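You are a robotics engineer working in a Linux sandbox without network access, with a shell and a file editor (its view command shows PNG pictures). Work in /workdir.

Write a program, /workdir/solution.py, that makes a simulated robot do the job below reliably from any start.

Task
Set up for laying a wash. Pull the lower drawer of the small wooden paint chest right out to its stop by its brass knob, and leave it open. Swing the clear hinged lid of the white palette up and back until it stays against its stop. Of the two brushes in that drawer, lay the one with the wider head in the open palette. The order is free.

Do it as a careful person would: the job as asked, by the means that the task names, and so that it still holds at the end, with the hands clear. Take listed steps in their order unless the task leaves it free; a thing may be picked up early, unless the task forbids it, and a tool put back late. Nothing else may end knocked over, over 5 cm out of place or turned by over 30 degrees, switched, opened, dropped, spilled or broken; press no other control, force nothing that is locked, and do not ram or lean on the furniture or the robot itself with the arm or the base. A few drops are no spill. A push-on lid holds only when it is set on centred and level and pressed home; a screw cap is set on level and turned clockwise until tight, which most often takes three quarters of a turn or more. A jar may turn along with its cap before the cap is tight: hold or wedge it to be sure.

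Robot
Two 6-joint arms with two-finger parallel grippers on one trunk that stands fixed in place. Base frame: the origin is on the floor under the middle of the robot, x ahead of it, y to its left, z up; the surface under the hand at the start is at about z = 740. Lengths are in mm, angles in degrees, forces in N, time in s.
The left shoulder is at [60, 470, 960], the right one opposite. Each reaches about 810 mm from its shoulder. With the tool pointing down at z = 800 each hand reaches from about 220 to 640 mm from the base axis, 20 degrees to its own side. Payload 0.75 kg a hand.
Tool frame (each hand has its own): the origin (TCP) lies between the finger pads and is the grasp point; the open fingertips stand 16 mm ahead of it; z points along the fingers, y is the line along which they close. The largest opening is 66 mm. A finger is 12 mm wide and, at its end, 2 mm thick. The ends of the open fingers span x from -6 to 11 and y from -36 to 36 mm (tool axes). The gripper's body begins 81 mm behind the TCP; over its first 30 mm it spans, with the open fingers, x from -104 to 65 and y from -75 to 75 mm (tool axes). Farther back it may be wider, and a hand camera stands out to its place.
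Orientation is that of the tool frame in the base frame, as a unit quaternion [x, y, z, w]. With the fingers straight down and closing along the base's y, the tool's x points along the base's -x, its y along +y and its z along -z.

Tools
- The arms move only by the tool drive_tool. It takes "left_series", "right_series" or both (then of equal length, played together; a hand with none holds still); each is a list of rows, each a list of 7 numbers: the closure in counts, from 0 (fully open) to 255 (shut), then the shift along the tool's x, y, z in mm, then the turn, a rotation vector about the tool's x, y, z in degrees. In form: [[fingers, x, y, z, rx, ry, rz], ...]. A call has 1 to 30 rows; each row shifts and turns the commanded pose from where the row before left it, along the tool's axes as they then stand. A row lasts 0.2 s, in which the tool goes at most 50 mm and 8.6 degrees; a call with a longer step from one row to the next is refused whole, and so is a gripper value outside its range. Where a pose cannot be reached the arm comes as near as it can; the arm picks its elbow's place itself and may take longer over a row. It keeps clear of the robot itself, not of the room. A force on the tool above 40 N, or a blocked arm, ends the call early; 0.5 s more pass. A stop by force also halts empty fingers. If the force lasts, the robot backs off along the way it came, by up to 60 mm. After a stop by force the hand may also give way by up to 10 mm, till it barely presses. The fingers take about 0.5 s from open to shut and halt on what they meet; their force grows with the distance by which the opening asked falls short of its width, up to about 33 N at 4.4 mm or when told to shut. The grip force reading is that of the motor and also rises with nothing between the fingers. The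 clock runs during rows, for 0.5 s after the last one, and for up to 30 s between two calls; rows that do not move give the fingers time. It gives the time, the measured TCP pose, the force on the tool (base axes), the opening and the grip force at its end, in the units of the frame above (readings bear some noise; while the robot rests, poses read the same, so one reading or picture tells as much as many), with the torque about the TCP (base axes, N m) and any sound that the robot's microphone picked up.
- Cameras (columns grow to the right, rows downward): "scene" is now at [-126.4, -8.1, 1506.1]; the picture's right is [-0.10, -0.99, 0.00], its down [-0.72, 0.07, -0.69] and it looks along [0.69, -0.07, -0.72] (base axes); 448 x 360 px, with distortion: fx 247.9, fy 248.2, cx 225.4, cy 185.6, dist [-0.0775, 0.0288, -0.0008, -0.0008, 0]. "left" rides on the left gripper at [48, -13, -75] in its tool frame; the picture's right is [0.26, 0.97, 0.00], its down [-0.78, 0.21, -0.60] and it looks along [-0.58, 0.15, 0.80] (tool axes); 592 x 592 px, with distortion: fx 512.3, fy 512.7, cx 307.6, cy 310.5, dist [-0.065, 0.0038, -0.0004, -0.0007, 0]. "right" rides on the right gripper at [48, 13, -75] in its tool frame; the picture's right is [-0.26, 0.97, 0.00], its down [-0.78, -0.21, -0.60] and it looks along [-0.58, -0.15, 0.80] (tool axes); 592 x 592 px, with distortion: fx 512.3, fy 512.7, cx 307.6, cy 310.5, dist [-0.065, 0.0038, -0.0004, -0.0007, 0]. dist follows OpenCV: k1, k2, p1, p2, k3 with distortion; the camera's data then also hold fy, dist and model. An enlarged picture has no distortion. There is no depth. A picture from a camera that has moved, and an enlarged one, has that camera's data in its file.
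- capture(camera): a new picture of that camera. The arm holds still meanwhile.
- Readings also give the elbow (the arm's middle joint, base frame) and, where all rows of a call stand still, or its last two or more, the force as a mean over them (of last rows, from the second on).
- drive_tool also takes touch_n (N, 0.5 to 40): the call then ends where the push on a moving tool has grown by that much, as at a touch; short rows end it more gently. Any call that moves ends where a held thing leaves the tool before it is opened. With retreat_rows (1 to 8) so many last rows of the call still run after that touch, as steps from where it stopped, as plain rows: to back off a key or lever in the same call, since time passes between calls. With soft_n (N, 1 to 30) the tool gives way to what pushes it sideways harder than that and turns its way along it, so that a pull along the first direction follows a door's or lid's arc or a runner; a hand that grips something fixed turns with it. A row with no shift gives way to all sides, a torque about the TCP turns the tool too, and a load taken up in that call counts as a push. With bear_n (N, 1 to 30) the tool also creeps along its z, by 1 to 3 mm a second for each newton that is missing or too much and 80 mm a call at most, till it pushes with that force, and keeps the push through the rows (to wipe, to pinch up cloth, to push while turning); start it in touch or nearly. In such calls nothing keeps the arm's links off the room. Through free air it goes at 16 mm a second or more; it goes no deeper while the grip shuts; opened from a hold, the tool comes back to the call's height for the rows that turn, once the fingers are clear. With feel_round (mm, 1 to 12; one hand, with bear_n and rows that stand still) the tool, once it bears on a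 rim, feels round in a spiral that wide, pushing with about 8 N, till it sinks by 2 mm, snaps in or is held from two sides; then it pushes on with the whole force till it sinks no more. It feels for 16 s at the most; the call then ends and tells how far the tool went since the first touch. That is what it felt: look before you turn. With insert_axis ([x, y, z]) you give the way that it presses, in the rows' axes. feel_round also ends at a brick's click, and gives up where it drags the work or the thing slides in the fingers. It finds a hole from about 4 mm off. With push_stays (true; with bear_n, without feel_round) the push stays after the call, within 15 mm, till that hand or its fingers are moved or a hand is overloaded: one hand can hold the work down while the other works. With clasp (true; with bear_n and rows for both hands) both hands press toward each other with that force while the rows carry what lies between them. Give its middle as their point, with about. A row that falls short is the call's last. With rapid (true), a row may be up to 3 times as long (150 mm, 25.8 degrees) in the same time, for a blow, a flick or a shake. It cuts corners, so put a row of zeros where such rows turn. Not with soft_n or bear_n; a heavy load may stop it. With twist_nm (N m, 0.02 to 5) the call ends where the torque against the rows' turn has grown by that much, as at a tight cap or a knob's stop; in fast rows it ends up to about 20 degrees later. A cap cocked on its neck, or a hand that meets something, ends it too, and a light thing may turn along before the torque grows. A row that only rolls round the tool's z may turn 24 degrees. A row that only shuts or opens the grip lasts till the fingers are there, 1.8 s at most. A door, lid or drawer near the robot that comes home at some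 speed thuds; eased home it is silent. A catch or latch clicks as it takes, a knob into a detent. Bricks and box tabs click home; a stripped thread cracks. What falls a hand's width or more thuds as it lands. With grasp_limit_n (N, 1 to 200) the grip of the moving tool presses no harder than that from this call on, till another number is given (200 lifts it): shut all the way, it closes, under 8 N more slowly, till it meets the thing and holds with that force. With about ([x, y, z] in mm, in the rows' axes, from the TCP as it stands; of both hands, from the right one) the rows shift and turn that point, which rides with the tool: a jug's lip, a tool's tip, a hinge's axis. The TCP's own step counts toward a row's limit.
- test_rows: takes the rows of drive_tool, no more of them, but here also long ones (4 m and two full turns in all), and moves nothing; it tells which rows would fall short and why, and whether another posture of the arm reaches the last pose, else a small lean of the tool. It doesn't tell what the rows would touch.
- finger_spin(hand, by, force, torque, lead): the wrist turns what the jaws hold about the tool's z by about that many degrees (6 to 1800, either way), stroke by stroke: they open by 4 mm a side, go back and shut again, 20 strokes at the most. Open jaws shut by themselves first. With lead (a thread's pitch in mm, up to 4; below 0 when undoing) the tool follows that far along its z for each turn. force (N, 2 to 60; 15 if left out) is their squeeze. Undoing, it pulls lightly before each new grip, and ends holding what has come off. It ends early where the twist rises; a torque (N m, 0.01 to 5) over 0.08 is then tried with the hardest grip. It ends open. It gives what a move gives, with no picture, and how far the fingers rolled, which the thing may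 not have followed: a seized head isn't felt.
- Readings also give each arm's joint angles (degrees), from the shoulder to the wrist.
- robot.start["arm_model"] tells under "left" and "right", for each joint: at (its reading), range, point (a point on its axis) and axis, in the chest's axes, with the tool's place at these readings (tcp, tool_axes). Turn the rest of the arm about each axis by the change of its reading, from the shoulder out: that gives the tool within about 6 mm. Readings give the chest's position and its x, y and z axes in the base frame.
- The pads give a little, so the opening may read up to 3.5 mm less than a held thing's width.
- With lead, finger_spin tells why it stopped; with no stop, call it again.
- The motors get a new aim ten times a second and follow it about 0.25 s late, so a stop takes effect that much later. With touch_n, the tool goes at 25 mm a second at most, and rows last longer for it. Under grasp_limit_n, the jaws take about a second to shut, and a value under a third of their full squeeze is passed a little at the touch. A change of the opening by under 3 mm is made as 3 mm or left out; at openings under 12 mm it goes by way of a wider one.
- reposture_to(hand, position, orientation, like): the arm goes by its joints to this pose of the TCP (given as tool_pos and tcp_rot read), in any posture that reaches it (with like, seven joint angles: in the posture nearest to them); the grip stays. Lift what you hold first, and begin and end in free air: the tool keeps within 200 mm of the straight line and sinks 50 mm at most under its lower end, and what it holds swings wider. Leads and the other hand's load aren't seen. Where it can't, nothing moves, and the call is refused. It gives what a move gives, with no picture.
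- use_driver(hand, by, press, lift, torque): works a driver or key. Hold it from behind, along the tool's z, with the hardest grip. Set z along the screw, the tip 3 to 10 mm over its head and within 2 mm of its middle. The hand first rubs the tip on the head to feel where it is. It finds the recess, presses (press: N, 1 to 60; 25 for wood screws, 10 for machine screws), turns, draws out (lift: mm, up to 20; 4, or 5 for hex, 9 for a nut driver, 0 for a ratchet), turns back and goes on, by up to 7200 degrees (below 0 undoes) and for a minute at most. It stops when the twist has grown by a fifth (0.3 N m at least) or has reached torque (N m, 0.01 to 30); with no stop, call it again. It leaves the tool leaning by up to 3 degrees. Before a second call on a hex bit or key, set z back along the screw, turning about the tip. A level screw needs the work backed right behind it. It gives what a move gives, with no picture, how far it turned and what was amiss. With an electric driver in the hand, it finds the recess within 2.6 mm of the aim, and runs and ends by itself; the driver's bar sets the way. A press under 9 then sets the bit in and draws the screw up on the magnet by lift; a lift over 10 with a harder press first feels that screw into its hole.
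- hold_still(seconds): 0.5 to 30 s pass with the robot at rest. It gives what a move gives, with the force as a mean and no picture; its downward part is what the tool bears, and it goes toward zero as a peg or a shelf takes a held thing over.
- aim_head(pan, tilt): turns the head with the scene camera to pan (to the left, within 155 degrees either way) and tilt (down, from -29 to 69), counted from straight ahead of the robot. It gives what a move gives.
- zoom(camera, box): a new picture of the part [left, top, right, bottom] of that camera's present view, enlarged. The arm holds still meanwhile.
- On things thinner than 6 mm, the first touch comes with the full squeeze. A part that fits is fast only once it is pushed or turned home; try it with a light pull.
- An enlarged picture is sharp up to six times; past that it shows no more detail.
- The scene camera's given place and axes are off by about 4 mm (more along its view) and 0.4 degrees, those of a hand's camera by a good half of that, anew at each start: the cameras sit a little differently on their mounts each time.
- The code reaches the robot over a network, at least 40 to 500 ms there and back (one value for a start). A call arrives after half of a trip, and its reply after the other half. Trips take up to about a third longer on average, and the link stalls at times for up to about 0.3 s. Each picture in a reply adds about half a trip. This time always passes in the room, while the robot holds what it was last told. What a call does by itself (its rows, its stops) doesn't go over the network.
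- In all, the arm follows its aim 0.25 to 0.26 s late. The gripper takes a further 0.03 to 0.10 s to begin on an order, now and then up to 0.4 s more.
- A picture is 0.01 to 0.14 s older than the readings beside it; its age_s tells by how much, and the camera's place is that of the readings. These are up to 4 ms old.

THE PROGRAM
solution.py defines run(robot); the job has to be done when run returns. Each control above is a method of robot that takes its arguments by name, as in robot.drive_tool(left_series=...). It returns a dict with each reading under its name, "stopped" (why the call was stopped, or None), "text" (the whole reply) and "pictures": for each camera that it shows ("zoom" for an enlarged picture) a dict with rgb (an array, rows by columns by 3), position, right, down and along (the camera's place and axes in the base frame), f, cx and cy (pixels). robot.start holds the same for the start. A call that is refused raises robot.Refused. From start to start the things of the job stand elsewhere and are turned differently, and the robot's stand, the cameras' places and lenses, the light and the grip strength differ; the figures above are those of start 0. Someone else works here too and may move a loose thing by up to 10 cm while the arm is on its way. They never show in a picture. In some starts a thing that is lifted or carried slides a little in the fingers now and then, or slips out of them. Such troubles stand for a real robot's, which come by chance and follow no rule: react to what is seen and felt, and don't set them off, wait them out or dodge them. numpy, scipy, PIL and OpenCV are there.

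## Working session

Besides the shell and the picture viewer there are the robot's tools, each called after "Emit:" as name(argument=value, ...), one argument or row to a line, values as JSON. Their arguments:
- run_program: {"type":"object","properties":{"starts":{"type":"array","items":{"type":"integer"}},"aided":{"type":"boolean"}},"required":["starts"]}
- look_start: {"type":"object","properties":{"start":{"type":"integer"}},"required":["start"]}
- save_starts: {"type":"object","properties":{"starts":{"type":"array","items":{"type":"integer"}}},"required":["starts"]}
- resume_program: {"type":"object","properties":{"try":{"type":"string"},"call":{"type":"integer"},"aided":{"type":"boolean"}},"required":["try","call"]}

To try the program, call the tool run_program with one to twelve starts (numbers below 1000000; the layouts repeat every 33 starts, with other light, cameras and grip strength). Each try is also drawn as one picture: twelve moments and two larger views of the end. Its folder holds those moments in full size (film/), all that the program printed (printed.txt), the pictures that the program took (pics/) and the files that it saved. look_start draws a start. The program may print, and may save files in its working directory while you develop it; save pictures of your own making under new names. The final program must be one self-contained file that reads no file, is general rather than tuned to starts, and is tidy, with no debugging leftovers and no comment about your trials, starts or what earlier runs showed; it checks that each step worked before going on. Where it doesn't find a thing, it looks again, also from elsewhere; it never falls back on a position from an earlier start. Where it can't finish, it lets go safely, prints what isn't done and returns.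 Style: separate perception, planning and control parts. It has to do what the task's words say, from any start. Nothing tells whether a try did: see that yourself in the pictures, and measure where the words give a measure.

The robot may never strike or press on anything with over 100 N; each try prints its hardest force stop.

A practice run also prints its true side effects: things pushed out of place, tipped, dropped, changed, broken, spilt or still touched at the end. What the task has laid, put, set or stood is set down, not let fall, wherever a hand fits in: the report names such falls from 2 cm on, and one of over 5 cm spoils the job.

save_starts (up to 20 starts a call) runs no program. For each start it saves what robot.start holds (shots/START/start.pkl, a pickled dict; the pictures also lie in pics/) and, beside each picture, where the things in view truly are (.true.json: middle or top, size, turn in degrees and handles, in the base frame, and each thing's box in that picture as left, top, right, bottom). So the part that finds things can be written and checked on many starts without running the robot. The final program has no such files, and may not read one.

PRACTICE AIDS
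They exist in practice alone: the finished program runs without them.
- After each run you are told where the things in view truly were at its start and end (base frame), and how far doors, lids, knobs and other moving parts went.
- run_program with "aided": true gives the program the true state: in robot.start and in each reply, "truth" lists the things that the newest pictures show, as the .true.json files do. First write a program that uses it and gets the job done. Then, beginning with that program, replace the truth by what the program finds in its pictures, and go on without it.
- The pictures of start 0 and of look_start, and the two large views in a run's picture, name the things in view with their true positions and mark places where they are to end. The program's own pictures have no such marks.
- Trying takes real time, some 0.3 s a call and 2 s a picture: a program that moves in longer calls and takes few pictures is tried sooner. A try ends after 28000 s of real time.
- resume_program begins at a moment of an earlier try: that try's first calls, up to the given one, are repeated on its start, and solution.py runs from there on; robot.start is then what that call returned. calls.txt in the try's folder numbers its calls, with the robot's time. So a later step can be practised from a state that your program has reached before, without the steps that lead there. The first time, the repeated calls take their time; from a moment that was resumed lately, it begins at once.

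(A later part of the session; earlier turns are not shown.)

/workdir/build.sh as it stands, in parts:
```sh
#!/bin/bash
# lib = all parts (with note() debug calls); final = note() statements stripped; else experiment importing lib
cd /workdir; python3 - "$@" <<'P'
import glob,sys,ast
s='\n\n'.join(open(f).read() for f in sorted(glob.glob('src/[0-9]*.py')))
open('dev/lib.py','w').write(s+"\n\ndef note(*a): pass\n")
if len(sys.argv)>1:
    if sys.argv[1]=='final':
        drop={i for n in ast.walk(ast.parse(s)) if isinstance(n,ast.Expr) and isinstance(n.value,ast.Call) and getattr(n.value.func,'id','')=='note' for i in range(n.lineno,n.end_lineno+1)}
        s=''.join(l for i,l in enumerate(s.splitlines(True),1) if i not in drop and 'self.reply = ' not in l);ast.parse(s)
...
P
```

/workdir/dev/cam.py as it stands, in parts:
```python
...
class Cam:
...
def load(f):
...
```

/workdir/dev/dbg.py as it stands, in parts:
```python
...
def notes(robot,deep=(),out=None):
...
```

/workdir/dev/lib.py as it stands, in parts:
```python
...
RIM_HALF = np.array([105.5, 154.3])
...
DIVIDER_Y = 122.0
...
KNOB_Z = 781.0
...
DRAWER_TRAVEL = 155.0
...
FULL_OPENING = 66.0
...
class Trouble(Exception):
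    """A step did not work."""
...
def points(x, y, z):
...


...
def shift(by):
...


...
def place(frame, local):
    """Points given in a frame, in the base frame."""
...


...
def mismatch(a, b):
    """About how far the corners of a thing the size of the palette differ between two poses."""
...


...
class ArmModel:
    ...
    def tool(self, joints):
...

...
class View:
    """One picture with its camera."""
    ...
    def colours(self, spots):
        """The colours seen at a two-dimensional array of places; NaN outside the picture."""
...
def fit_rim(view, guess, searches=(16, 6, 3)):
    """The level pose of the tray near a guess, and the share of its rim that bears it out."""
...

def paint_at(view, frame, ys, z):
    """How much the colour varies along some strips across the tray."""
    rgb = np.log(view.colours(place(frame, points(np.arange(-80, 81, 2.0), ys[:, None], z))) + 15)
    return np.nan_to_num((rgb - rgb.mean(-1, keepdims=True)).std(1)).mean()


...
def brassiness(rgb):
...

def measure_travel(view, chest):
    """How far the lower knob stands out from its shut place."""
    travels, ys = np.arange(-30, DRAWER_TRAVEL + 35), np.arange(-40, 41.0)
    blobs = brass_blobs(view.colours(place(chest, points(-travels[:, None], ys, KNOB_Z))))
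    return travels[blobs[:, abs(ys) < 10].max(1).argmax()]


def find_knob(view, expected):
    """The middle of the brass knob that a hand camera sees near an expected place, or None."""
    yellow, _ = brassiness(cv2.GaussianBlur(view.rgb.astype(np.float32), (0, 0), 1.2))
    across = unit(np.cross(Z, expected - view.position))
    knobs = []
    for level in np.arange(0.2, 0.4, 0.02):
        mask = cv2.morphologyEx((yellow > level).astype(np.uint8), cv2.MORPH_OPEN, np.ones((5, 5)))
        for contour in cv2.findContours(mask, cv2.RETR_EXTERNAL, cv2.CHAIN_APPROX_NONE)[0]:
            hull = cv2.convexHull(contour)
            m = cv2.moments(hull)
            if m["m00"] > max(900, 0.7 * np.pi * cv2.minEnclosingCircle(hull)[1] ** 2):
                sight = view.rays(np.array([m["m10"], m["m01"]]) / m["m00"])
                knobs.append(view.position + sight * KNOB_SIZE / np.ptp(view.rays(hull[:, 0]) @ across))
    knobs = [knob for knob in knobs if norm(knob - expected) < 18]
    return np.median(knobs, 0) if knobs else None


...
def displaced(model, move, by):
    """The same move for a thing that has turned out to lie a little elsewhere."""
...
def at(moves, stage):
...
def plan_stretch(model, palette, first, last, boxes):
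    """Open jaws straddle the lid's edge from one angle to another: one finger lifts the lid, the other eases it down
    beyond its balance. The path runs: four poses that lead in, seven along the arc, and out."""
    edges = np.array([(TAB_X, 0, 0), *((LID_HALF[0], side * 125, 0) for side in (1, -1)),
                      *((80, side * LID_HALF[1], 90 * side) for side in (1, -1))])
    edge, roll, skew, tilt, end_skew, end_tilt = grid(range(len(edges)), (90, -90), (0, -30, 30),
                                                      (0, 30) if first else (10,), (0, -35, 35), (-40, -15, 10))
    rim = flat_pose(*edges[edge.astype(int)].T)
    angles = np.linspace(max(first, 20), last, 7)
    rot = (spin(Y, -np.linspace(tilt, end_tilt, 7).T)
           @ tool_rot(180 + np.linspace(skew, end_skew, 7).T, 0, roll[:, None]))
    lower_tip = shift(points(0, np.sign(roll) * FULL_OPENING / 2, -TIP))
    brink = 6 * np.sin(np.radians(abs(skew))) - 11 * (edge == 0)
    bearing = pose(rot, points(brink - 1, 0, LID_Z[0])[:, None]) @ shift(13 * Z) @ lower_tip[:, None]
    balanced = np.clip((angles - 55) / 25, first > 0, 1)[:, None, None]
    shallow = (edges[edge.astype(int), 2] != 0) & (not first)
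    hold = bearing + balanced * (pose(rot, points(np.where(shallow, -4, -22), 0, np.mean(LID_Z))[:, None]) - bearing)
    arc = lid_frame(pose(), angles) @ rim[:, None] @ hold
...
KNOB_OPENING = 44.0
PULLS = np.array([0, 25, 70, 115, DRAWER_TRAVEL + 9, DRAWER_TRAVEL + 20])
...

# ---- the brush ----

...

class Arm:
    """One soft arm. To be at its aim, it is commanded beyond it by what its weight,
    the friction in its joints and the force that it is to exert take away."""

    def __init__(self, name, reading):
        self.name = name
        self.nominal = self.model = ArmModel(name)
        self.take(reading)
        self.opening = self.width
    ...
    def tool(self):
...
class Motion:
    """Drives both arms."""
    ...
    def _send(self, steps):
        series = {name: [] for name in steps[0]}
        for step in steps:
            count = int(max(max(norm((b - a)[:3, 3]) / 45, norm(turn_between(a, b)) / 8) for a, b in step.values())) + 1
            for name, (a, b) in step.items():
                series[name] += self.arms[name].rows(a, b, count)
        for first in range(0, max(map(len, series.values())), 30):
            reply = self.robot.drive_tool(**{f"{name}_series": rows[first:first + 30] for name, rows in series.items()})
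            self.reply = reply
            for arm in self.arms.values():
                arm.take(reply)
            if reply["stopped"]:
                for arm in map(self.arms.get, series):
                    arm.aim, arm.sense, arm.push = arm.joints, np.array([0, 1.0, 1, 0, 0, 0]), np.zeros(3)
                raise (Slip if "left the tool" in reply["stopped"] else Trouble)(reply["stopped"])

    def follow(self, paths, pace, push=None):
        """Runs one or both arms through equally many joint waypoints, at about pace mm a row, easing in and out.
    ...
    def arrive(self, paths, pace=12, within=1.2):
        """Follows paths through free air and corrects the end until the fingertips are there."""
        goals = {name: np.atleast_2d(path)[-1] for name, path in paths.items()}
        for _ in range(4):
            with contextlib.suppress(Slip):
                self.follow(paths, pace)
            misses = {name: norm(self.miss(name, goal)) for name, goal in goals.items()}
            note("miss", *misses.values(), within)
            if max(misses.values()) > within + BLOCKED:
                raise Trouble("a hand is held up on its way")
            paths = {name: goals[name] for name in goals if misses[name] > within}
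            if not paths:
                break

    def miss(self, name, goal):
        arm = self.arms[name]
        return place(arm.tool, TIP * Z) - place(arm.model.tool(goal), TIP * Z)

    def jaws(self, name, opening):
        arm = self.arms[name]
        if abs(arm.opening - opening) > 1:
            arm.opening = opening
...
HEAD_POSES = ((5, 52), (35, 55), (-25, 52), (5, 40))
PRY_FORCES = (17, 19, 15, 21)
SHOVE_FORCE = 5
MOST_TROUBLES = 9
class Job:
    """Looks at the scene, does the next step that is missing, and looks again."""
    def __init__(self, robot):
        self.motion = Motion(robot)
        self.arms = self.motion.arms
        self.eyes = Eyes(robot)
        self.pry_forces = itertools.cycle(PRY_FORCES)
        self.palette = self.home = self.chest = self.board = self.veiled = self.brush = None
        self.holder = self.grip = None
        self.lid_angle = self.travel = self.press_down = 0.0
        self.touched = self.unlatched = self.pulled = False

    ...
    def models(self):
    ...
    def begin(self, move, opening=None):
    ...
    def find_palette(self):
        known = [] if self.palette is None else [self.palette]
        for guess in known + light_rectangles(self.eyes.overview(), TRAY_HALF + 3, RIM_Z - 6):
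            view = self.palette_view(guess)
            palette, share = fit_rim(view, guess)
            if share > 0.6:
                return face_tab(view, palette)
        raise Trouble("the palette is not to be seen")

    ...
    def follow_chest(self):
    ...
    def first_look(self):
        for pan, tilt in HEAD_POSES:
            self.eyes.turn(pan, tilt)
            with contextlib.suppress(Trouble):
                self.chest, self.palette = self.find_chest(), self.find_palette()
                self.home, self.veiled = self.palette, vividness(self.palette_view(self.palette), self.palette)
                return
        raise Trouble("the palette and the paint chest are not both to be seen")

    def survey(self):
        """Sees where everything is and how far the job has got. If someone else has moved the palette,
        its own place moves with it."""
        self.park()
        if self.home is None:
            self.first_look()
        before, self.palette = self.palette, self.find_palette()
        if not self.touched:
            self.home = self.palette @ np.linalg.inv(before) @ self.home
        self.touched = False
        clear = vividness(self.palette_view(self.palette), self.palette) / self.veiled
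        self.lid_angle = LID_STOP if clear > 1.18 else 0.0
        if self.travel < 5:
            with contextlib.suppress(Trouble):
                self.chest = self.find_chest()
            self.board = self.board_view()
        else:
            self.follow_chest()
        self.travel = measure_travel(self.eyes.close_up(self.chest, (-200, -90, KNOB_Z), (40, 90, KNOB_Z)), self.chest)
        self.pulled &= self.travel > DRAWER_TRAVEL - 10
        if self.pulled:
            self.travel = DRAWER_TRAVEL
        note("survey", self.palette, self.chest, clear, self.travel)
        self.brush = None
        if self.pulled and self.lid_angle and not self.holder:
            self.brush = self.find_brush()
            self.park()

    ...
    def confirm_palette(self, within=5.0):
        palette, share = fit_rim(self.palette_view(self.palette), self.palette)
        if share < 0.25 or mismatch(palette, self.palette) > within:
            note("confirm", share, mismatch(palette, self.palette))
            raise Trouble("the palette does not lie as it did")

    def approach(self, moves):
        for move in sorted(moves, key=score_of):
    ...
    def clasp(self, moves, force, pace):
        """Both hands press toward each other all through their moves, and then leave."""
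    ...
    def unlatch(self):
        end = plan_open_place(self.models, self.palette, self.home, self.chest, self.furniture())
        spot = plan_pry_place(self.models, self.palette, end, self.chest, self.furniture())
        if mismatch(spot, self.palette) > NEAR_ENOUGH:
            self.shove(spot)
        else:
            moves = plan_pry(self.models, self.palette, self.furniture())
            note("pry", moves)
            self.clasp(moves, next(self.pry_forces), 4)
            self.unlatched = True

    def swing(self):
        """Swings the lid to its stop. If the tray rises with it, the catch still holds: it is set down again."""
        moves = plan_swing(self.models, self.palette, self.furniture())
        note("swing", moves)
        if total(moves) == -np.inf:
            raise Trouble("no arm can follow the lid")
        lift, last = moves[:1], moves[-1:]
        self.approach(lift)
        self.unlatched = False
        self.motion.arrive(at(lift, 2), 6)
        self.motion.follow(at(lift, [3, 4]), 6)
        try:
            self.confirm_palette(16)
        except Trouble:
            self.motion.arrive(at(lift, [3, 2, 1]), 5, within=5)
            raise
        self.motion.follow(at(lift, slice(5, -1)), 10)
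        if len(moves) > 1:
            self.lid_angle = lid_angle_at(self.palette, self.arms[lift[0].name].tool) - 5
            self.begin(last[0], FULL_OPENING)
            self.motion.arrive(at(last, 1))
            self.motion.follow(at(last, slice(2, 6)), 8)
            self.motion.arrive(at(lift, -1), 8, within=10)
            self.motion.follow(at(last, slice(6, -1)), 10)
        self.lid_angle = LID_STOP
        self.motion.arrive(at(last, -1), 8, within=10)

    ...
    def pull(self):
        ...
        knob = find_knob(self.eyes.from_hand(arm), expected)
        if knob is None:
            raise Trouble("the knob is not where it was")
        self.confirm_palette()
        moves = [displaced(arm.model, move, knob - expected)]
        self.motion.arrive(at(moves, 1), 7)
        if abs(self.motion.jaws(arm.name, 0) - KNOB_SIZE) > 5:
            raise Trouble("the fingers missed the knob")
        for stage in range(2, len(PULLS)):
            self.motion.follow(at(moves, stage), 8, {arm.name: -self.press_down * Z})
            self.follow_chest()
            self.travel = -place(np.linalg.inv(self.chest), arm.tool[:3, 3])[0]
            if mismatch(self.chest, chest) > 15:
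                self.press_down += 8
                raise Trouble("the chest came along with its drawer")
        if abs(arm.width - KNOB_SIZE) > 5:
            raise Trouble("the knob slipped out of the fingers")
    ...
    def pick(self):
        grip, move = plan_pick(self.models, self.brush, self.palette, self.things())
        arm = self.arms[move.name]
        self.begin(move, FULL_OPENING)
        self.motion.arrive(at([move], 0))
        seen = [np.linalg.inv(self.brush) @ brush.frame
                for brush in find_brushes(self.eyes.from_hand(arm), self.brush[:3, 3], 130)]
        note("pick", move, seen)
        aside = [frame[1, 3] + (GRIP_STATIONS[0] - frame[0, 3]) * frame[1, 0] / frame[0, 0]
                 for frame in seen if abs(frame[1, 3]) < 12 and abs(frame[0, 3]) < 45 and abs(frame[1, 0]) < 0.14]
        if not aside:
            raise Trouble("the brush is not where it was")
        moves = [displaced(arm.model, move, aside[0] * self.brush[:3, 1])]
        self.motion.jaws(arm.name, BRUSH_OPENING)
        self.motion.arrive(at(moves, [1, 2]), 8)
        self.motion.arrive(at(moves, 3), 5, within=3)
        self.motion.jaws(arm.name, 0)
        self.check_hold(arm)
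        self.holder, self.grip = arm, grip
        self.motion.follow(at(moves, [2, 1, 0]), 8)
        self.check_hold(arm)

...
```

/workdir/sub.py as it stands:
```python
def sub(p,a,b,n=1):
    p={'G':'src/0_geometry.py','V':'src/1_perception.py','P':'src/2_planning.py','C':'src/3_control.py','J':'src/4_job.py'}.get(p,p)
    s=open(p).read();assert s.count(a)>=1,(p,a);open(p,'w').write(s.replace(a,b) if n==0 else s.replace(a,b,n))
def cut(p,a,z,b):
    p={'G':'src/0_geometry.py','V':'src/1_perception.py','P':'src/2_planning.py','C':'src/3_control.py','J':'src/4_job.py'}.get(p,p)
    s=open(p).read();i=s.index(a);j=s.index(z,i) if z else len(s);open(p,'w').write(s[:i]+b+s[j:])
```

```bash
cd /workdir; for s in 3 4 7 11; do echo "== $s"; head -42 runs/044_start$s/notes.txt | cut -c1-170; done
```

```text
== 3
survey <394 192 y-113.0> <628 -240 y4.5> 1.00 2.0 #16 T[392 180 756 y-113.0 t0 lid -0.0 dr 0.0]
cal 0.81 
survey <394 192 y-113.0> <628 -240 y4.5> 1.00 1.0 #51 T[392 180 756 y-113.0 t0 lid -0.0 dr 0.0]
cal 0.87 
survey <394 192 y-113.0> <627 -240 y4.5> 1.0 0.00 #91 T[392 180 756 y-113.0 t0 lid -0.0 dr 0.0]
shove <394 192 y-125.0> [r14 l20] 
survey <394 197 y-124.9> <628 -240 y4.5> 1.0 1.0 #122 T[394 184 756 y-125.0 t0 lid -0.0 dr 0.0]
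pry [r21 l22] 
survey <396 198 y-125.5> <628 -240 y4.5> 1.1 2.0 #157 T[395 184 756 y-126.0 t0 lid 2.6 dr 0.0]
swing [r17 l37] 
survey <394 198 y-125.4> <627 -240 y4.5> 1.4 0.00 #191 T[395 184 756 y-126.0 t0 lid 109.0 dr 0.0]
TROUBLE stopped in row 18 (right hand): the held thing left the tool; the comm <pull follow _send> #211 
survey <395 198 y-125.5> <627 -240 y4.5> 1.4 154.0 #223 T[395 184 756 y-126.0 t0 lid 109.0 dr 153.5]
pulled r29 [0.44 1.8 -3.7] 165.6 0.00 
TROUBLE stopped in row 8 (right hand): the held thing left the tool; the comma <pull follow _send> #247 
survey <395 198 y-125.5> <627 -240 y4.5> 1.4 153.0 #258 T[395 184 756 y-126.0 t0 lid 109.0 dr 153.4]
pulled r29 [1.4 1.0 -4.2] 153.5 6.1 
survey <395 198 y-125.5> <620 -241 y4.5> 1.4 155.0 #293 T[395 184 756 y-126.0 t0 lid 109.0 dr 155.0]
brush <556 -219 y-84.0> 762.0 27.0 
pick r8 [<121 58 y12.0> <-28 37 y12.0> <-2 -2 y0.0> <8 46 y0.0> <-33 7 y168.0> <-23 56 y168.0> <-45 -12 y-168.0>] 
hold right 9.4 
TROUBLE stopped in row 8 (right hand): the held thing left the tool; the comma <move_brush pick follow _send> #312 
survey <395 198 y-125.4> <620 -241 y4.5> 1.4 155.0 #322 T[395 184 756 y-126.0 t0 lid 109.0 dr 155.0]
brush <545 -220 y-78.0> 762.0 26.4 
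pick r5 [<126 55 y4.0> <-4 -2 y0.0> <-19 50 y6.0> <14 57 y-6.0> <-33 7 y168.0> <-20 69 y162.0> <-36 -12 y-168.0>] 
hold right 0.00 
TROUBLE the brush is not between the fingers <move_brush pick check_hold> #343 
survey <394 198 y-125.4> <620 -241 y4.5> 1.4 68.0 #353 T[395 184 756 y-126.0 t0 lid 109.0 dr 154.5]
TROUBLE the knob is not where it was <pull> #364 
survey <395 198 y-125.5> <620 -241 y4.5> 1.4 69.0 #373 T[395 184 756 y-126.0 t0 lid 109.0 dr 154.9]
TROUBLE the knob is not where it was <pull> #383 
survey <395 198 y-125.5> <620 -241 y4.5> 1.4 69.0 #394 T[395 184 756 y-126.0 t0 lid 109.0 dr 155.0]
TROUBLE the knob is not where it was <pull> #404 
survey <395 198 y-125.5> <620 -241 y4.5> 1.4 69.0 #415 T[395 184 756 y-126.0 t0 lid 109.0 dr 155.0]
TROUBLE the knob is not where it was <pull> #423 
survey <395 198 y-125.5> <620 -241 y4.5> 1.4 69.0 #432 T[395 184 756 y-126.0 t0 lid 109.0 dr 155.0]
TROUBLE the knob is not where it was <pull> #442 
survey <395 198 y-125.5> <620 -241 y4.5> 1.4 69.0 #453 T[395 184 756 y-126.0 t0 lid 109.0 dr 155.0]
== 4
survey <337 19 y-178.3> <670 -298 y4.6> 1.0 0.00 #17 T[339 19 756 y-178.0 t0 lid -0.0 dr 0.0]
cal 0.90 
survey <337 19 y-178.3> <671 -299 y4.6> 1.0 2.0 #52 T[339 19 756 y-178.0 t0 lid -0.0 dr 0.0]
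cal 0.92 
survey <337 19 y-178.3> <670 -298 y4.6> 1.0 0.00 #89 T[339 19 756 y-178.0 t0 lid -0.0 dr 0.0]
shove <337 19 y-142.3> [r-3 l22] 
TROUBLE stopped in row 12 (left hand): the force on the tool passed its limit  <unlatch shove clasp squeeze follow _send> #106 
survey <347 28 y-154.4> <670 -299 y4.6> 0.93 0.00 #122 T[349 28 756 y-154.0 t0 lid -0.0 dr 0.0]
pry [r20 l23] 
survey <348 28 y-154.0> <671 -299 y4.6> 1.0 1.0 #153 T[350 28 756 y-154.0 t0 lid 2.6 dr 0.0]
shove <350 27 y-162.3> [r21 l23] 
survey <349 25 y-161.1> <669 -299 y4.6> 1.0 0.00 #180 T[352 25 756 y-161.0 t0 lid 2.6 dr 0.0]
swing [r27 l40] 
survey <373 -37 y-161.8> <670 -298 y4.6> 1.0 0.00 #218 T[376 -38 756 y-162.0 t0 lid 2.6 dr 0.0]
shove <373 -37 y-149.8> [r20 l22] 
survey <372 -37 y-149.6> <670 -298 y4.6> 1.0 -1.0 #247 T[375 -37 756 y-149.0 t0 lid 2.6 dr 0.0]
pry [r23 l23] 
survey <372 -38 y-149.4> <670 -299 y4.6> 1.0 1.0 #278 T[374 -38 756 y-149.0 t0 lid 2.6 dr 0.0]
shove <367 19 y-154.3> [r21 l22] 
survey <367 18 y-152.7> <670 -298 y4.6> 1.0 1.0 #309 T[370 17 756 y-153.0 t0 lid 2.6 dr 0.0]
swing [r26 l40] 
survey <366 19 y-153.2> <671 -299 y4.6> 1.4 1.0 #346 T[368 19 756 y-153.0 t0 lid 109.0 dr 0.0]
pulled r27 [4.1 -2.1 -2.0] 154.6 3.0 
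survey <366 19 y-153.2> <667 -299 y4.6> 1.4 65.0 #385 T[368 19 756 y-153.0 t0 lid 109.0 dr 155.0]
TROUBLE the knob is not where it was <pull> #393 
survey <366 19 y-153.2> <667 -299 y4.6> 1.4 154.0 #402 T[368 19 756 y-153.0 t0 lid 109.0 dr 155.0]
pulled r30 [4.0 -3.6 -1.6] 152.3 6.1 
survey <366 19 y-153.2> <660 -300 y4.6> 1.4 64.0 #436 T[368 19 756 y-153.0 t0 lid 109.0 dr 155.0]
TROUBLE the knob is not where it was <pull> #444 
survey <366 19 y-153.2> <660 -300 y4.6> 1.4 64.0 #453 T[368 19 756 y-153.0 t0 lid 109.0 dr 155.0]
TROUBLE the knob is not where it was <pull> #461 
survey <366 19 y-153.2> <660 -300 y4.6> 1.4 154.0 #470 T[368 19 756 y-153.0 t0 lid 109.0 dr 155.0]
pulled r30 [4.4 -5.8 -1.5] 152.9 4.1 
survey <366 19 y-153.2> <655 -302 y4.6> 1.4 64.0 #505 T[368 19 756 y-153.0 t0 lid 109.0 dr 155.0]
TROUBLE the knob is not where it was <pull> #513 
survey <366 19 y-153.2> <655 -302 y4.6> 1.4 64.0 #522 T[368 19 756 y-153.0 t0 lid 109.0 dr 155.0]
TROUBLE the knob is not where it was <pull> #530 
survey <366 19 y-153.2> <655 -302 y4.6> 1.4 154.0 #539 T[368 19 756 y-153.0 t0 lid 109.0 dr 155.0]
pulled r30 [4.0 -7.4 -1.6] 156.0 4.1 
survey <366 19 y-153.2> <650 -303 y4.6> 1.4 63.0 #576 T[368 19 756 y-153.0 t0 lid 109.0 dr 155.0]
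TROUBLE the knob is not where it was <pull> #584 
survey <366 19 y-153.2> <650 -303 y4.6> 1.4 63.0 #593 T[368 19 756 y-153.0 t0 lid 109.0 dr 155.0]
== 7
survey <405 193 y89.7> <672 -189 y4.2> 1.00 2.0 #16 T[405 181 756 y90.0 t0 lid -0.0 dr 0.0]
cal 0.97 
survey <405 193 y89.7> <671 -188 y4.2> 1.00 1.0 #52 T[405 181 756 y90.0 t0 lid -0.0 dr 0.0]
cal 0.92 
survey <405 193 y89.7> <669 -188 y4.2> 1.00 0.00 #94 T[405 181 756 y90.0 t0 lid -0.0 dr 0.0]
shove <370 193 y113.7> [l21 r6] 
survey <368 190 y113.0> <671 -188 y4.2> 1.0 1.0 #127 T[368 178 756 y113.0 t0 lid -0.0 dr 0.0]
pry [l21 r20] 
TROUBLE stopped in row 7 (right hand): the force on the tool passed its limit  <unlatch clasp squeeze follow _send> #142 
survey <368 191 y112.5> <671 -188 y4.2> 1.0 0.00 #157 T[368 179 756 y112.0 t0 lid -0.0 dr 0.0]
pry [l21 r20] 
TROUBLE stopped in row 8 (right hand): the force on the tool passed its limit  <unlatch clasp squeeze follow _send> #172 
survey <367 191 y112.3> <671 -188 y4.2> 1.0 1.0 #186 T[368 180 756 y112.0 t0 lid -0.0 dr 0.0]
pry [l21 r20] 
survey <365 194 y111.1> <671 -188 y4.2> 1.0 1.0 #222 T[365 183 756 y111.0 t0 lid 4.6 dr 0.0]
shove <390 193 y113.7> [l23 r17] 
survey <359 180 y112.6> <670 -187 y4.2> 1.0 1.0 #252 T[387 180 756 y112.0 t0 lid 2.5 dr 0.0]
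shove <392 185 y113.7> [l23 r17] 
miss 29.2 4.2 1.2 
TROUBLE a hand is held up on its way <open_up shove clasp approach arrive> #259 
miss 30.0 20 
survey <365 181 y112.3> <671 -188 y4.2> 0.95 1.0 #273 T[393 181 756 y112.0 t0 lid -0.0 dr 0.0]
shove <384 179 y105.4> [l23 r19] 
miss 28.8 2.1 1.2 
TROUBLE a hand is held up on its way <open_up shove clasp approach arrive> #280 
miss 29.9 20 
survey <369 183 y111.7> <670 -187 y4.2> 0.94 1.0 #294 T[398 182 756 y112.0 t0 lid -0.0 dr 0.0]
shove <389 180 y112.8> [l23 r20] 
miss 29.1 5.7 1.2 
TROUBLE a hand is held up on its way <open_up shove clasp approach arrive> #301 
miss 29.9 20 
survey <375 185 y111.3> <672 -189 y4.2> 0.94 2.0 #316 T[404 185 756 y111.0 t0 lid -0.0 dr 0.0]
shove <391 197 y112.4> [l23 r20] 
miss 29.1 3.1 1.2 
TROUBLE a hand is held up on its way <open_up shove clasp approach arrive> #323 
miss 30.8 20 
survey <381 187 y110.9> <671 -188 y4.2> 0.94 1.0 #338 T[411 186 756 y111.0 t0 lid -0.0 dr 0.0]
shove <397 198 y112.0> [l23 r20] 
miss 29.0 1.8 1.2 
TROUBLE a hand is held up on its way <open_up shove clasp approach arrive> #345 
miss 29.6 20 
survey <387 188 y110.1> <671 -189 y4.2> 0.94 1.0 #360 T[417 187 756 y110.0 t0 lid -0.0 dr 0.0]
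== 11
survey <511 212 y-86.5> <726 -240 y4.3> 1.0 1.0 #16 T[508 201 756 y-87.0 t0 lid -0.0 dr 0.0]
cal 0.91 
survey <512 212 y-86.5> <728 -240 y4.3> 1.0 3.0 #57 T[508 201 756 y-87.0 t0 lid -0.0 dr 0.0]
cal 0.96 
survey <512 212 y-86.5> <727 -241 y4.3> 1.0 1.0 #93 T[508 201 756 y-87.0 t0 lid -0.0 dr 0.0]
shove <512 212 y-78.5> [r19 l16] 
survey <509 212 y-79.7> <728 -240 y4.3> 1.00 3.0 #125 T[505 201 756 y-80.0 t0 lid -0.0 dr 0.0]
pry [r18 l18] 
survey <508 209 y-81.9> <726 -240 y4.3> 0.99 1.0 #161 T[504 198 756 y-82.0 t0 lid 2.6 dr 0.0]
swing [r27 l12] 
survey <507 209 y-81.8> <728 -240 y4.3> 1.3 3.0 #207 T[504 198 756 y-82.0 t0 lid 109.0 dr 0.0]
pulled r23 [6.7 1.9 -0.32] 152.2 3.0 
survey <508 208 y-81.8> <724 -240 y4.3> 1.3 67.0 #244 T[504 198 756 y-82.0 t0 lid 109.0 dr 155.0]
miss 15.2 1.2 
miss 14.1 1.2 
miss 11.0 1.2 
TROUBLE the knob is not where it was <pull> #252 
survey <507 209 y-81.8> <716 -247 y4.3> 1.3 63.0 #261 T[504 198 756 y-82.0 t0 lid 109.0 dr 155.0]
miss 13.8 1.2 
miss 13.9 1.2 
miss 12.3 1.2 
TROUBLE the knob is not where it was <pull> #269 
survey <508 208 y-81.8> <706 -259 y4.3> 1.3 59.0 #278 T[504 198 756 y-82.0 t0 lid 109.0 dr 155.0]
miss 20.3 1.2 
TROUBLE a hand is held up on its way <pull arrive> #282 
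survey <508 209 y-81.8> <706 -258 y4.3> 1.3 60.0 #291 T[504 198 756 y-82.0 t0 lid 109.0 dr 155.0]
miss 20.1 1.2 
TROUBLE a hand is held up on its way <pull arrive> #295 
survey <508 208 y-81.8> <706 -258 y4.3> 1.3 60.0 #304 T[504 198 756 y-82.0 t0 lid 109.0 dr 155.0]
miss 16.1 1.2 
miss 16.0 1.2 
TROUBLE stopped in row 6 (right hand): the force on the tool passed its limit  <pull arrive follow _send> #311 
survey <507 209 y-81.8> <708 -257 y4.3> 1.3 62.0 #320 T[504 198 756 y-82.0 t0 lid 109.0 dr 154.5]
miss 20.8 1.2 
TROUBLE a hand is held up on its way <pull arrive> #324 
survey <508 208 y-81.8> <708 -256 y4.3> 1.3 62.0 #333 T[504 198 756 y-82.0 t0 lid 109.0 dr 154.9]
miss 19.3 1.2 
TROUBLE a hand is held up on its way <pull arrive> #337 
survey <507 209 y-81.8> <708 -255 y4.3> 1.3 62.0 #346 T[504 198 756 y-82.0 t0 lid 109.0 dr 155.0]
miss 15.1 1.2 
miss 14.0 1.2 
miss 9.8 1.2 
```

```bash
cd /workdir
ls runs/044_start4/pics | grep png | awk -F_ '$1>376 && $1<386' | tr '\n' ' '; ls runs/044_start11/pics | grep png | awk -F_ '$1>236 && $1<246' | tr '\n' ' ';  ls runs/044_start3/pics | grep png | awk -F_ '$1>285 && $1<356' | tr '\n' ' '; sed -n 195,215p runs/044_start3/calls.txt | cut -c1-200
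```

```text
385_scene.png 239_scene.png 240_zoom.png 241_zoom.png 242_scene.png 243_zoom.png 244_zoom.png 245_zoom.png 292_scene.png 293_zoom.png 294_zoom.png 295_zoom.png 296_zoom.png 297_scene.png 304_right.png 305_zoom.png 310_zoom.png 312_zoom.png 314_zoom.png 317_zoom.png 328_scene.png 329_zoom.png 330_zoom.png 331_zoom.png 332_zoom.png 333_scene.png 334_zoom.png 335_zoom.png 343_right.png 195 563.4 s drive_tool
196 569.0 s drive_tool
197 571.7 s drive_tool
198 573.9 s drive_tool
199 573.9 s capture
200 574.0 s zoom
201 577.3 s drive_tool
202 581.2 s drive_tool
203 583.4 s drive_tool
204 584.8 s drive_tool
205 588.3 s drive_tool
206 588.4 s zoom
207 593.0 s drive_tool
208 593.1 s zoom
209 597.5 s drive_tool
210 597.5 s zoom
211 602.0 s drive_tool
212 604.2 s drive_tool
213 605.5 s drive_tool
214 609.5 s drive_tool
215 614.3 s drive_tool
```

```bash
cd /workdir; for s in 11 3; do ls runs/044_start$s/pics | grep png | awk -F_ '$1>255 && $1<470' | sed 's/.png//;s/_zoom/z/;s/_scene/s/' | tr '\n' ' '; echo; done; grep -c . runs/044_start3/calls.txt; head -3 runs/044_start3/calls.txt
```

```text
264z 266z 268z 270z 280s 281z 282z 283z 284z 285s 292_right 297s 298z 299z 300z 301z 302s 309_right 314s 315z 316z 317z 318z 319s 327s 328z 329z 330z 331z 332s 340s 341z 342z 343z 344z 345s 356s 357z 358z 359z 360z 361s 369s 370z 371z 372z 373z 374s 382s 383z 384z 385z 386z 387s 394_right 399s 400z 401z 402z 403z 404s 411_right 416s 417z 418z 419z 420z 421s 
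256z 257z 258z 259z 260s 270_right 271z 277z 279z 281z 283z 292s 293z 294z 295z 296z 297s 304_right 305z 310z 312z 314z 317z 328s 329z 330z 331z 332z 333s 334z 335z 343_right 358s 359z 360z 361z 362z 363s 364z 365z 373_right 390s 391z 392z 393z 394z 395s 405_right 410s 411z 412z 413z 414z 415s 424_right 431s 432z 433z 434z 435z 436s 445_right 452s 453z 454z 455z 456z 457s 464_right 469s 
456
1 4.6 s drive_tool
2 10.0 s drive_tool
3 13.6 s drive_tool
```

```bash
cd /workdir; P=runs/044_start3/pics; python3 mont.py /tmp/m.png 3 0.9 runs/044_start11/pics/284_zoom.png $P/394_zoom.png $P/365_zoom.png $P/343_right.png $P/373_right.png $P/283_zoom.png
```

```text
(no output)
```

View /tmp/m.png

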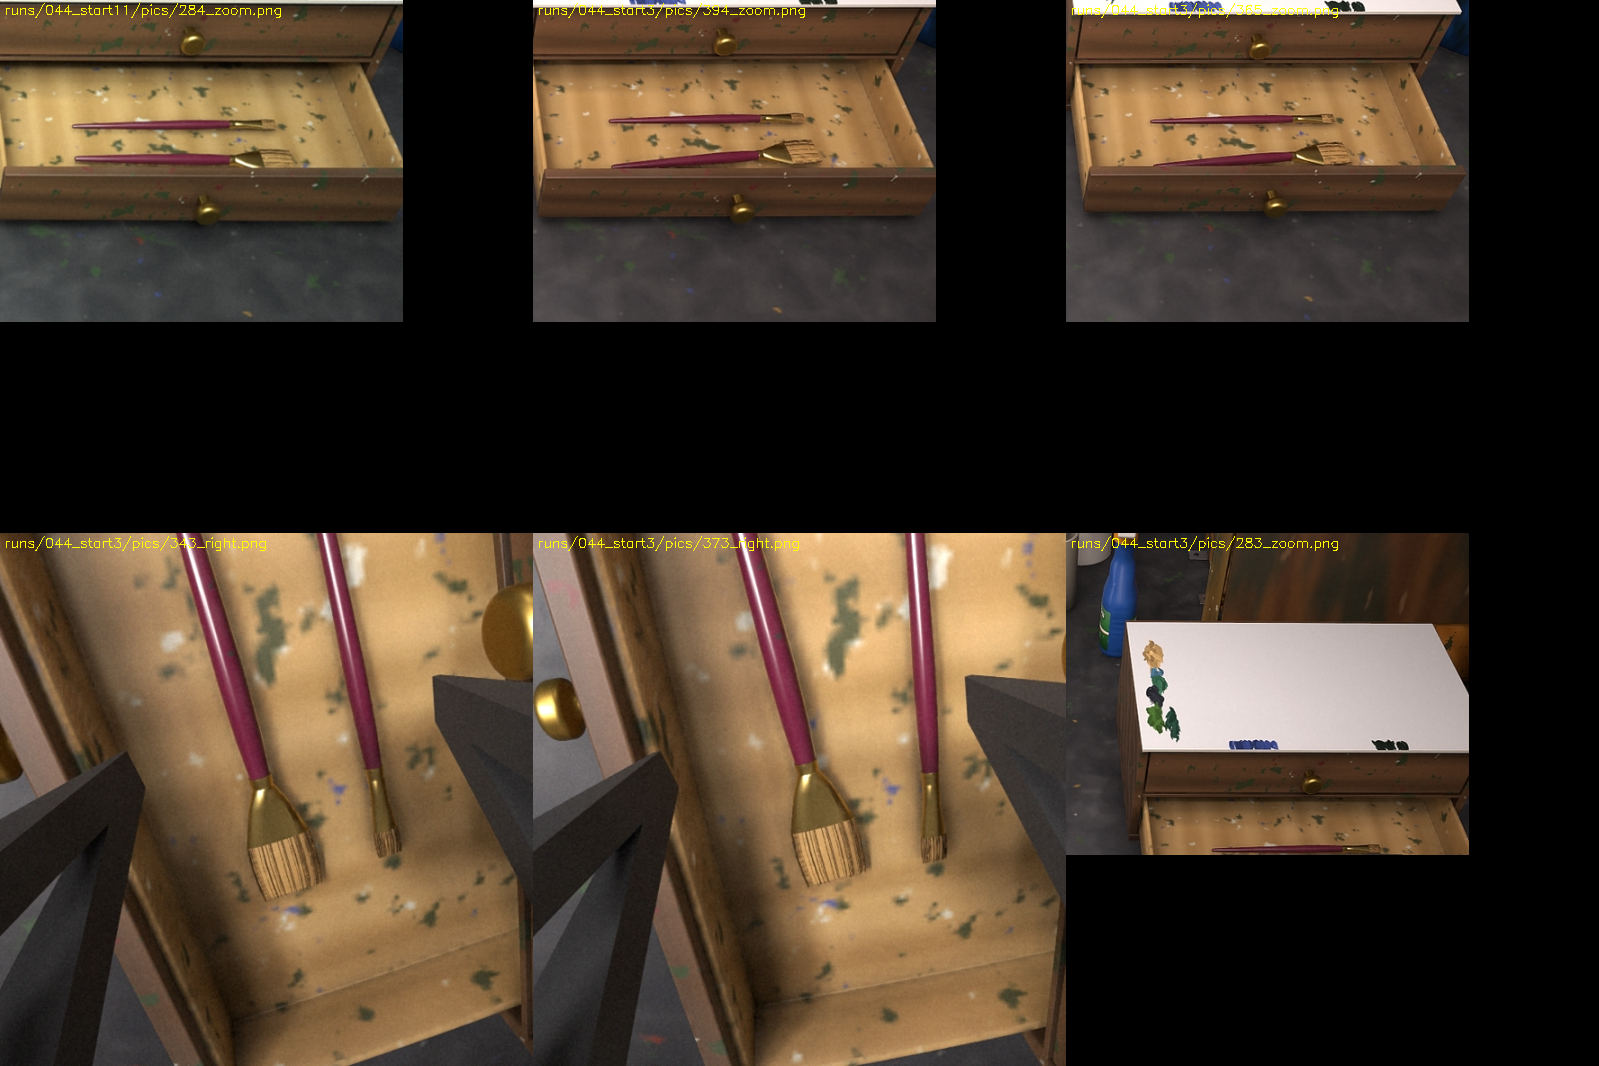

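```bash
cd /workdir; python3 - <<'E'
from sub import *
cut('V','def measure_travel','def find_knob','''def measure_travel(view, chest):
    """How far the lower knob, brass with wood on either side, stands out from its shut place."""
    travels, ys = np.arange(-30, DRAWER_TRAVEL + 35), np.arange(-36, 37.0)
    rgb = np.nan_to_num(view.colours(place(chest, points(-travels[:, None], ys, KNOB_Z))))
    yellow, red = (ndimage.gaussian_filter(shade, 4.0) for shade in brassiness(cv2.GaussianBlur(rgb, (0, 0), 1.0)))
    brass = yellow - red
    knob = (brass[:, 24:-24] - np.maximum(brass[:, :-48], brass[:, 48:])) * (np.minimum(red[:, :-48], red[:, 48:]) > 0.06)
    note("travel", knob.max(), np.sort(knob.max(1))[-45])
    return travels[knob.max(1).argmax()]


''')
sub('V','def paint_at(','''def fit_tray(view, guess):
    """As fit_rim, for a rough guess: the divider must not be taken for an end of the rim."""
    palette, well = fit_rim(view, guess)[0], RIM_HALF[1] - DIVIDER_Y
    return max((fit_rim(view, palette @ shift(y * Y)) for y in (0, -well, well)), key=lambda fit: fit[1])


def paint_at(''')
sub('J','''            palette, share = fit_rim(view, guess)
            if share > 0.6:''','''            palette, share = fit_tray(view, guess)
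            note("share", share)
            if share > 0.6:''')
sub('C','''class Arm:''','''class Overload(Trouble):
    """A move ended because the force on a hand passed the robot's limit."""


class Arm:''')
sub('C','''                raise (Slip if "left the tool" in reply["stopped"] else Trouble)(reply["stopped"])''','''                why = reply["stopped"]
                raise (Slip if "left the tool" in why else Overload if "force" in why else Trouble)(why)''')
sub('J','PRY_FORCES = (17, 19, 15, 21)','PRY_FORCE = 17.0\nPRY_STEP = 2.0')
sub('J','self.pry_forces = itertools.cycle(PRY_FORCES)','self.pry_force = PRY_FORCE')
sub('J','''            self.clasp(moves, next(self.pry_forces), 4)
            self.unlatched = True
''','''            try:
                self.clasp(moves, self.pry_force, 4)
            except Overload:
                self.pry_force -= PRY_STEP
                raise
            self.pry_force += PRY_STEP
            self.unlatched = True
''')
sub('J','''        self.motion.arrive(at(moves, 3), 5, within=3)
        self.motion.jaws(arm.name, 0)
''','''        self.motion.follow(at(moves, 3), 5, {arm.name: -FLOOR_FORCE * Z})
        note("floor", self.motion.miss(arm.name, moves[0].joints[3]))
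        self.motion.jaws(arm.name, 0)
''')
sub('J','SHOVE_FORCE = 5','SHOVE_FORCE = 5.0\nFLOOR_FORCE = 5.0')
E
cat > dev/e_run.py <<'E'
from dbg import *
def run(robot): full(robot)
E
cat >> dev/dbg.py <<'E'
import traceback
def full(robot,pkl=None,deep=('survey','down'),trace=False,body=None,first=0):
    out=open('notes.txt','w');jobs=[];cnt=[first]
    if pkl:
        if 'scene' not in robot.start.get('pictures',{}): robot.start['pictures']=robot.capture(camera='scene')['pictures']
        if 'left_tool_pos' not in robot.start: robot.start.update({k:v for k,v in robot.hold_still(seconds=.5).items() if k!='pictures'})
    init=Job.__init__
    def i2(self,r):
        init(self,r);jobs.append(self)
        if pkl:
            d,ms=pickle.load(open('/workdir/runs/'+pkl,'rb'));vars(self).update(d)
            for n in ms:
                if ms[n].offsets.any(): self.arms[n].model=ms[n]
    Job.__init__=i2
    class R:
        def __getattr__(s,k):
            v=getattr(robot,k)
            if k in('start','Refused'): return v
            cnt[0]+=1;return v
    n0=notes(R(),(*deep,'f') if 'truth' in robot.start else (),out)
    def note(tag,*a):
        if tag=='TROUBLE': a=(str(a[0])[:70],'<'+' '.join(f.name for f in traceback.extract_tb(a[0].__traceback__)[1:])+'>')
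        n0(tag,*a,*(['#%d'%cnt[0]] if tag in('survey','TROUBLE') else []))
        if tag=='survey':
            j=jobs[0];pickle.dump(({k:v for k,v in vars(j).items() if k not in('motion','arms','eyes','holder')},j.models),open('job%d.pkl'%cnt[0],'wb'))
    lib.note=note
    if trace:
        f0=Motion.follow
        def f1(m,paths,pace,push=None):
            try: f0(m,paths,pace,push)
            finally: note('f',*[x for n,p in paths.items() for x in (n[0],np.round(m.miss(n,np.atleast_2d(p)[-1])).astype(int).tolist(),'F',np.round(m.reply[n+'_contact_force']).astype(int).tolist())],[f.name+str(f.lineno) for f in traceback.extract_stack() if f.filename.endswith('lib.py') and f.name not in('run','arrive')][-2:])
        Motion.follow=f1
    if body: body(Job(R()),note)
    else: lib.run(R())
E
cat > dev/e_t.py <<'E'
from dbg import *
def run(robot): full(robot,'044_start4/job181.pkl',trace=True,body=lambda j,n:(j.survey(),j.swing()))
E
./build.sh dev/e_t.py; ls runs/044_start4/*.pkl | head -20 | tr '\n' ' '
cd dev; cat > t_tr.py <<'E'
from dbg import *
from cam import load
import glob
lib.note=lambda *a:print(*map(fmt,a),end=' | ')
for d,n,z in (('044_start11',245,284),('044_start3',354,394),('044_start3',294,332),('044_start11',208,244)):
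    try: c=pickle.load(open('/workdir/runs/%s/job%d.pkl'%(d,n),'rb'))[0]['chest'];print(measure_travel(View(load('/workdir/runs/%s/pics/%d_zoom.png'%(d,z))),c))
    except Exception as e: print(e)
E
python3 t_tr.py
```

```text
runs/044_start4/job123.pkl runs/044_start4/job154.pkl runs/044_start4/job18.pkl runs/044_start4/job181.pkl runs/044_start4/job219.pkl runs/044_start4/job248.pkl runs/044_start4/job279.pkl runs/044_start4/job310.pkl runs/044_start4/job347.pkl runs/044_start4/job386.pkl runs/044_start4/job403.pkl runs/044_start4/job437.pkl runs/044_start4/job454.pkl runs/044_start4/job471.pkl runs/044_start4/job506.pkl runs/044_start4/job523.pkl runs/044_start4/job53.pkl runs/044_start4/job540.pkl runs/044_start4/job577.pkl runs/044_start4/job594.pkl travel 0.22 0.03 | 155.0
travel 0.24 0.03 | 155.0
travel 0.23 0.03 | 155.0
travel 0.25 0.07 | -1.0
```

Emit:
resume_program(
  try="runs/044_start4",
  call=181,
  aided=true,
)

```text
start 4: the program ran to its end; ended at 614 s after 50 calls; force stops 1, the hardest at 40 N; side effects: palette was pushed out of place; palette lid is still touched; lower drawer was not taken as far as it goes; picture: runs/045_start4/film.png
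truly, at the start (base frame, mm): lower paint drawer middle [784.0, -291.0, 769.0], slid to 0.0 (shut 0.0, open 155.0); palette lid middle [336.0, 19.0, 784.0], turned to -0.0 degrees (shut 0.0, open 109.0); palette middle [339.0, 19.0, 756.0], turned -178.0 degrees
truly, at the end (base frame, mm): lower paint drawer middle [784.0, -291.0, 769.0], slid to 0.0 (shut 0.0, open 155.0); palette lid middle [449.0, -11.0, 868.0], turned to 58.3 degrees (shut 0.0, open 109.0); palette middle [375.0, -36.0, 756.0], turned -162.0 degrees; upper paint drawer middle [784.0, -291.0, 835.0], slid to 0.0 (shut 0.0, open 155.0); test board middle [805.0, -287.0, 890.0], turned -175.0 degrees; sponge middle [780.0, 320.0, 756.0]; paint chest middle [817.0, -288.0, 814.0], turned -175.0 degrees; pencil middle [690.0, 590.0, 744.0], turned -172.0 degrees
truly, parts that move: lower paint drawer slides from 0 (shut) to 155 (open) mm: 0 at the start, 0 to 0 on the way, 0 at the end; palette lid turns from 0 (shut) to 109 (open) degrees: -0 at the start, -0 to 58.4 on the way, 58.3 at the end; upper paint drawer slides from 0 (shut) to 155 (open) mm: 0 at the start, 0 to 0 on the way, 0 at the end
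```

```bash
cd /workdir; cut -c1-170 runs/045_start4/notes.txt
```

```text
share 0.94 
travel 0.22 0.04 
survey <349 25 y-161.0> <671 -299 y4.6> 1.0 -1.0 #7 T[352 25 756 y-161.0 t0 lid 2.6 dr 0.0]
swing [r27 l40] 
f r [-1 0 0] F [-5 -1 1] [begin1274 go1267] T[352 25 756 y-161.0 t0 lid 2.6 dr 0.0]
f r [0 0 0] F [-3 -2 1] [swing1453 approach1407] T[352 25 756 y-161.0 t0 lid 2.6 dr 0.0]
f r [-1 0 -5] F [6 2 -7] [swing1455] T[352 25 756 y-161.0 t0 lid 2.6 dr 0.0]
f r [1 0 1] F [6 2 -5] [swing1455] T[352 25 756 y-161.0 t0 lid 2.6 dr 0.0]
f r [-1 0 1] F [2 0 -4] [swing1455] T[352 25 756 y-161.0 t0 lid 2.6 dr 0.0]
f r [1 0 3] F [5 3 -2] [swing1456] T[351 26 756 y-161.0 t0 lid 21.6 dr 0.0]
f r [0 0 0] F [11 3 -1] [swing1462] T[350 26 756 y-161.0 t0 lid 55.4 dr 0.0]
f l [2 -1 0] F [4 1 -2] [begin1274 go1267] T[350 26 756 y-161.0 t0 lid 55.3 dr 0.0]
f l [-3 1 -3] F [-3 1 -2] [swing1466] T[350 26 756 y-161.0 t0 lid 55.3 dr 0.0]
f l [0 0 1] F [-5 2 2] [swing1466] T[350 26 756 y-161.0 t0 lid 55.3 dr 0.0]
f l [1 0 -1] F [-1 1 1] [swing1466] T[350 26 756 y-161.0 t0 lid 55.3 dr 0.0]
f l [1 0 0] F [3 -1 0] [swing1466] T[350 26 756 y-161.0 t0 lid 55.3 dr 0.0]
f l [-1 0 -3] F [-3 1 -3] [swing1467] T[350 26 756 y-161.0 t0 lid 55.3 dr 0.0]
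f r [-1 2 0] F [14 4 -2] [swing1468] T[375 -36 756 y-162.0 t0 lid 58.4 dr 0.0]
f l [0 0 3] F [-1 -1 -3] [swing1469] T[375 -36 756 y-162.0 t0 lid 58.3 dr 0.0]
f l [1 0 -1] F [2 0 -3] [swing1471] T[375 -36 756 y-162.0 t0 lid 58.3 dr 0.0]
```

```bash
cd /workdir; python3 - <<'E'
from sub import *
sub('P','''    angles = np.linspace(max(first, 20), last, 7)
''','''    angles = np.r_[first, np.linspace(first + 15, last, 6)] if first else np.linspace(20, last, 7)
''')
sub('J','''            raise Trouble("the palette does not lie as it did")
''','''            raise Trouble("the palette does not lie as it did")
        return (palette - self.palette)[:3, 3]
''')
sub('J','''            self.begin(last[0], FULL_OPENING)
''','''            with contextlib.suppress(Trouble):
                last = [displaced(self.models[last[0].name], last[0], self.confirm_palette(40))]
            self.begin(last[0], FULL_OPENING)
''')
cut('J','''        for stage in range(2, len(PULLS)):''','''    # ---- the brush ----''','''        with contextlib.suppress(Slip):
            for stage in range(2, len(PULLS)):
                self.motion.follow(at(moves, stage), 8, {arm.name: -self.press_down * Z})
                self.follow_chest()
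                self.travel = -place(np.linalg.inv(self.chest), arm.tool[:3, 3])[0]
                if mismatch(self.chest, chest) > 15:
                    self.press_down += 8
                    raise Trouble("the chest came along with its drawer")
            self.motion.follow(at(moves, -3), 8)
        note("pulled", move, knob - expected, self.travel, mismatch(self.chest, chest), arm.width)
        if stage < len(PULLS) - 1:
            raise Trouble("the knob slipped out of the fingers")
        self.motion.jaws(arm.name, KNOB_OPENING)
        self.travel, self.pulled = DRAWER_TRAVEL, True
        self.motion.arrive(at(moves, [-2, -1]), 8, within=10)

''')
sub('J','self.travel > DRAWER_TRAVEL - 10','self.travel > DRAWER_TRAVEL - 6')
E
./build.sh dev/e_run.py
```

```text
(no output)
```

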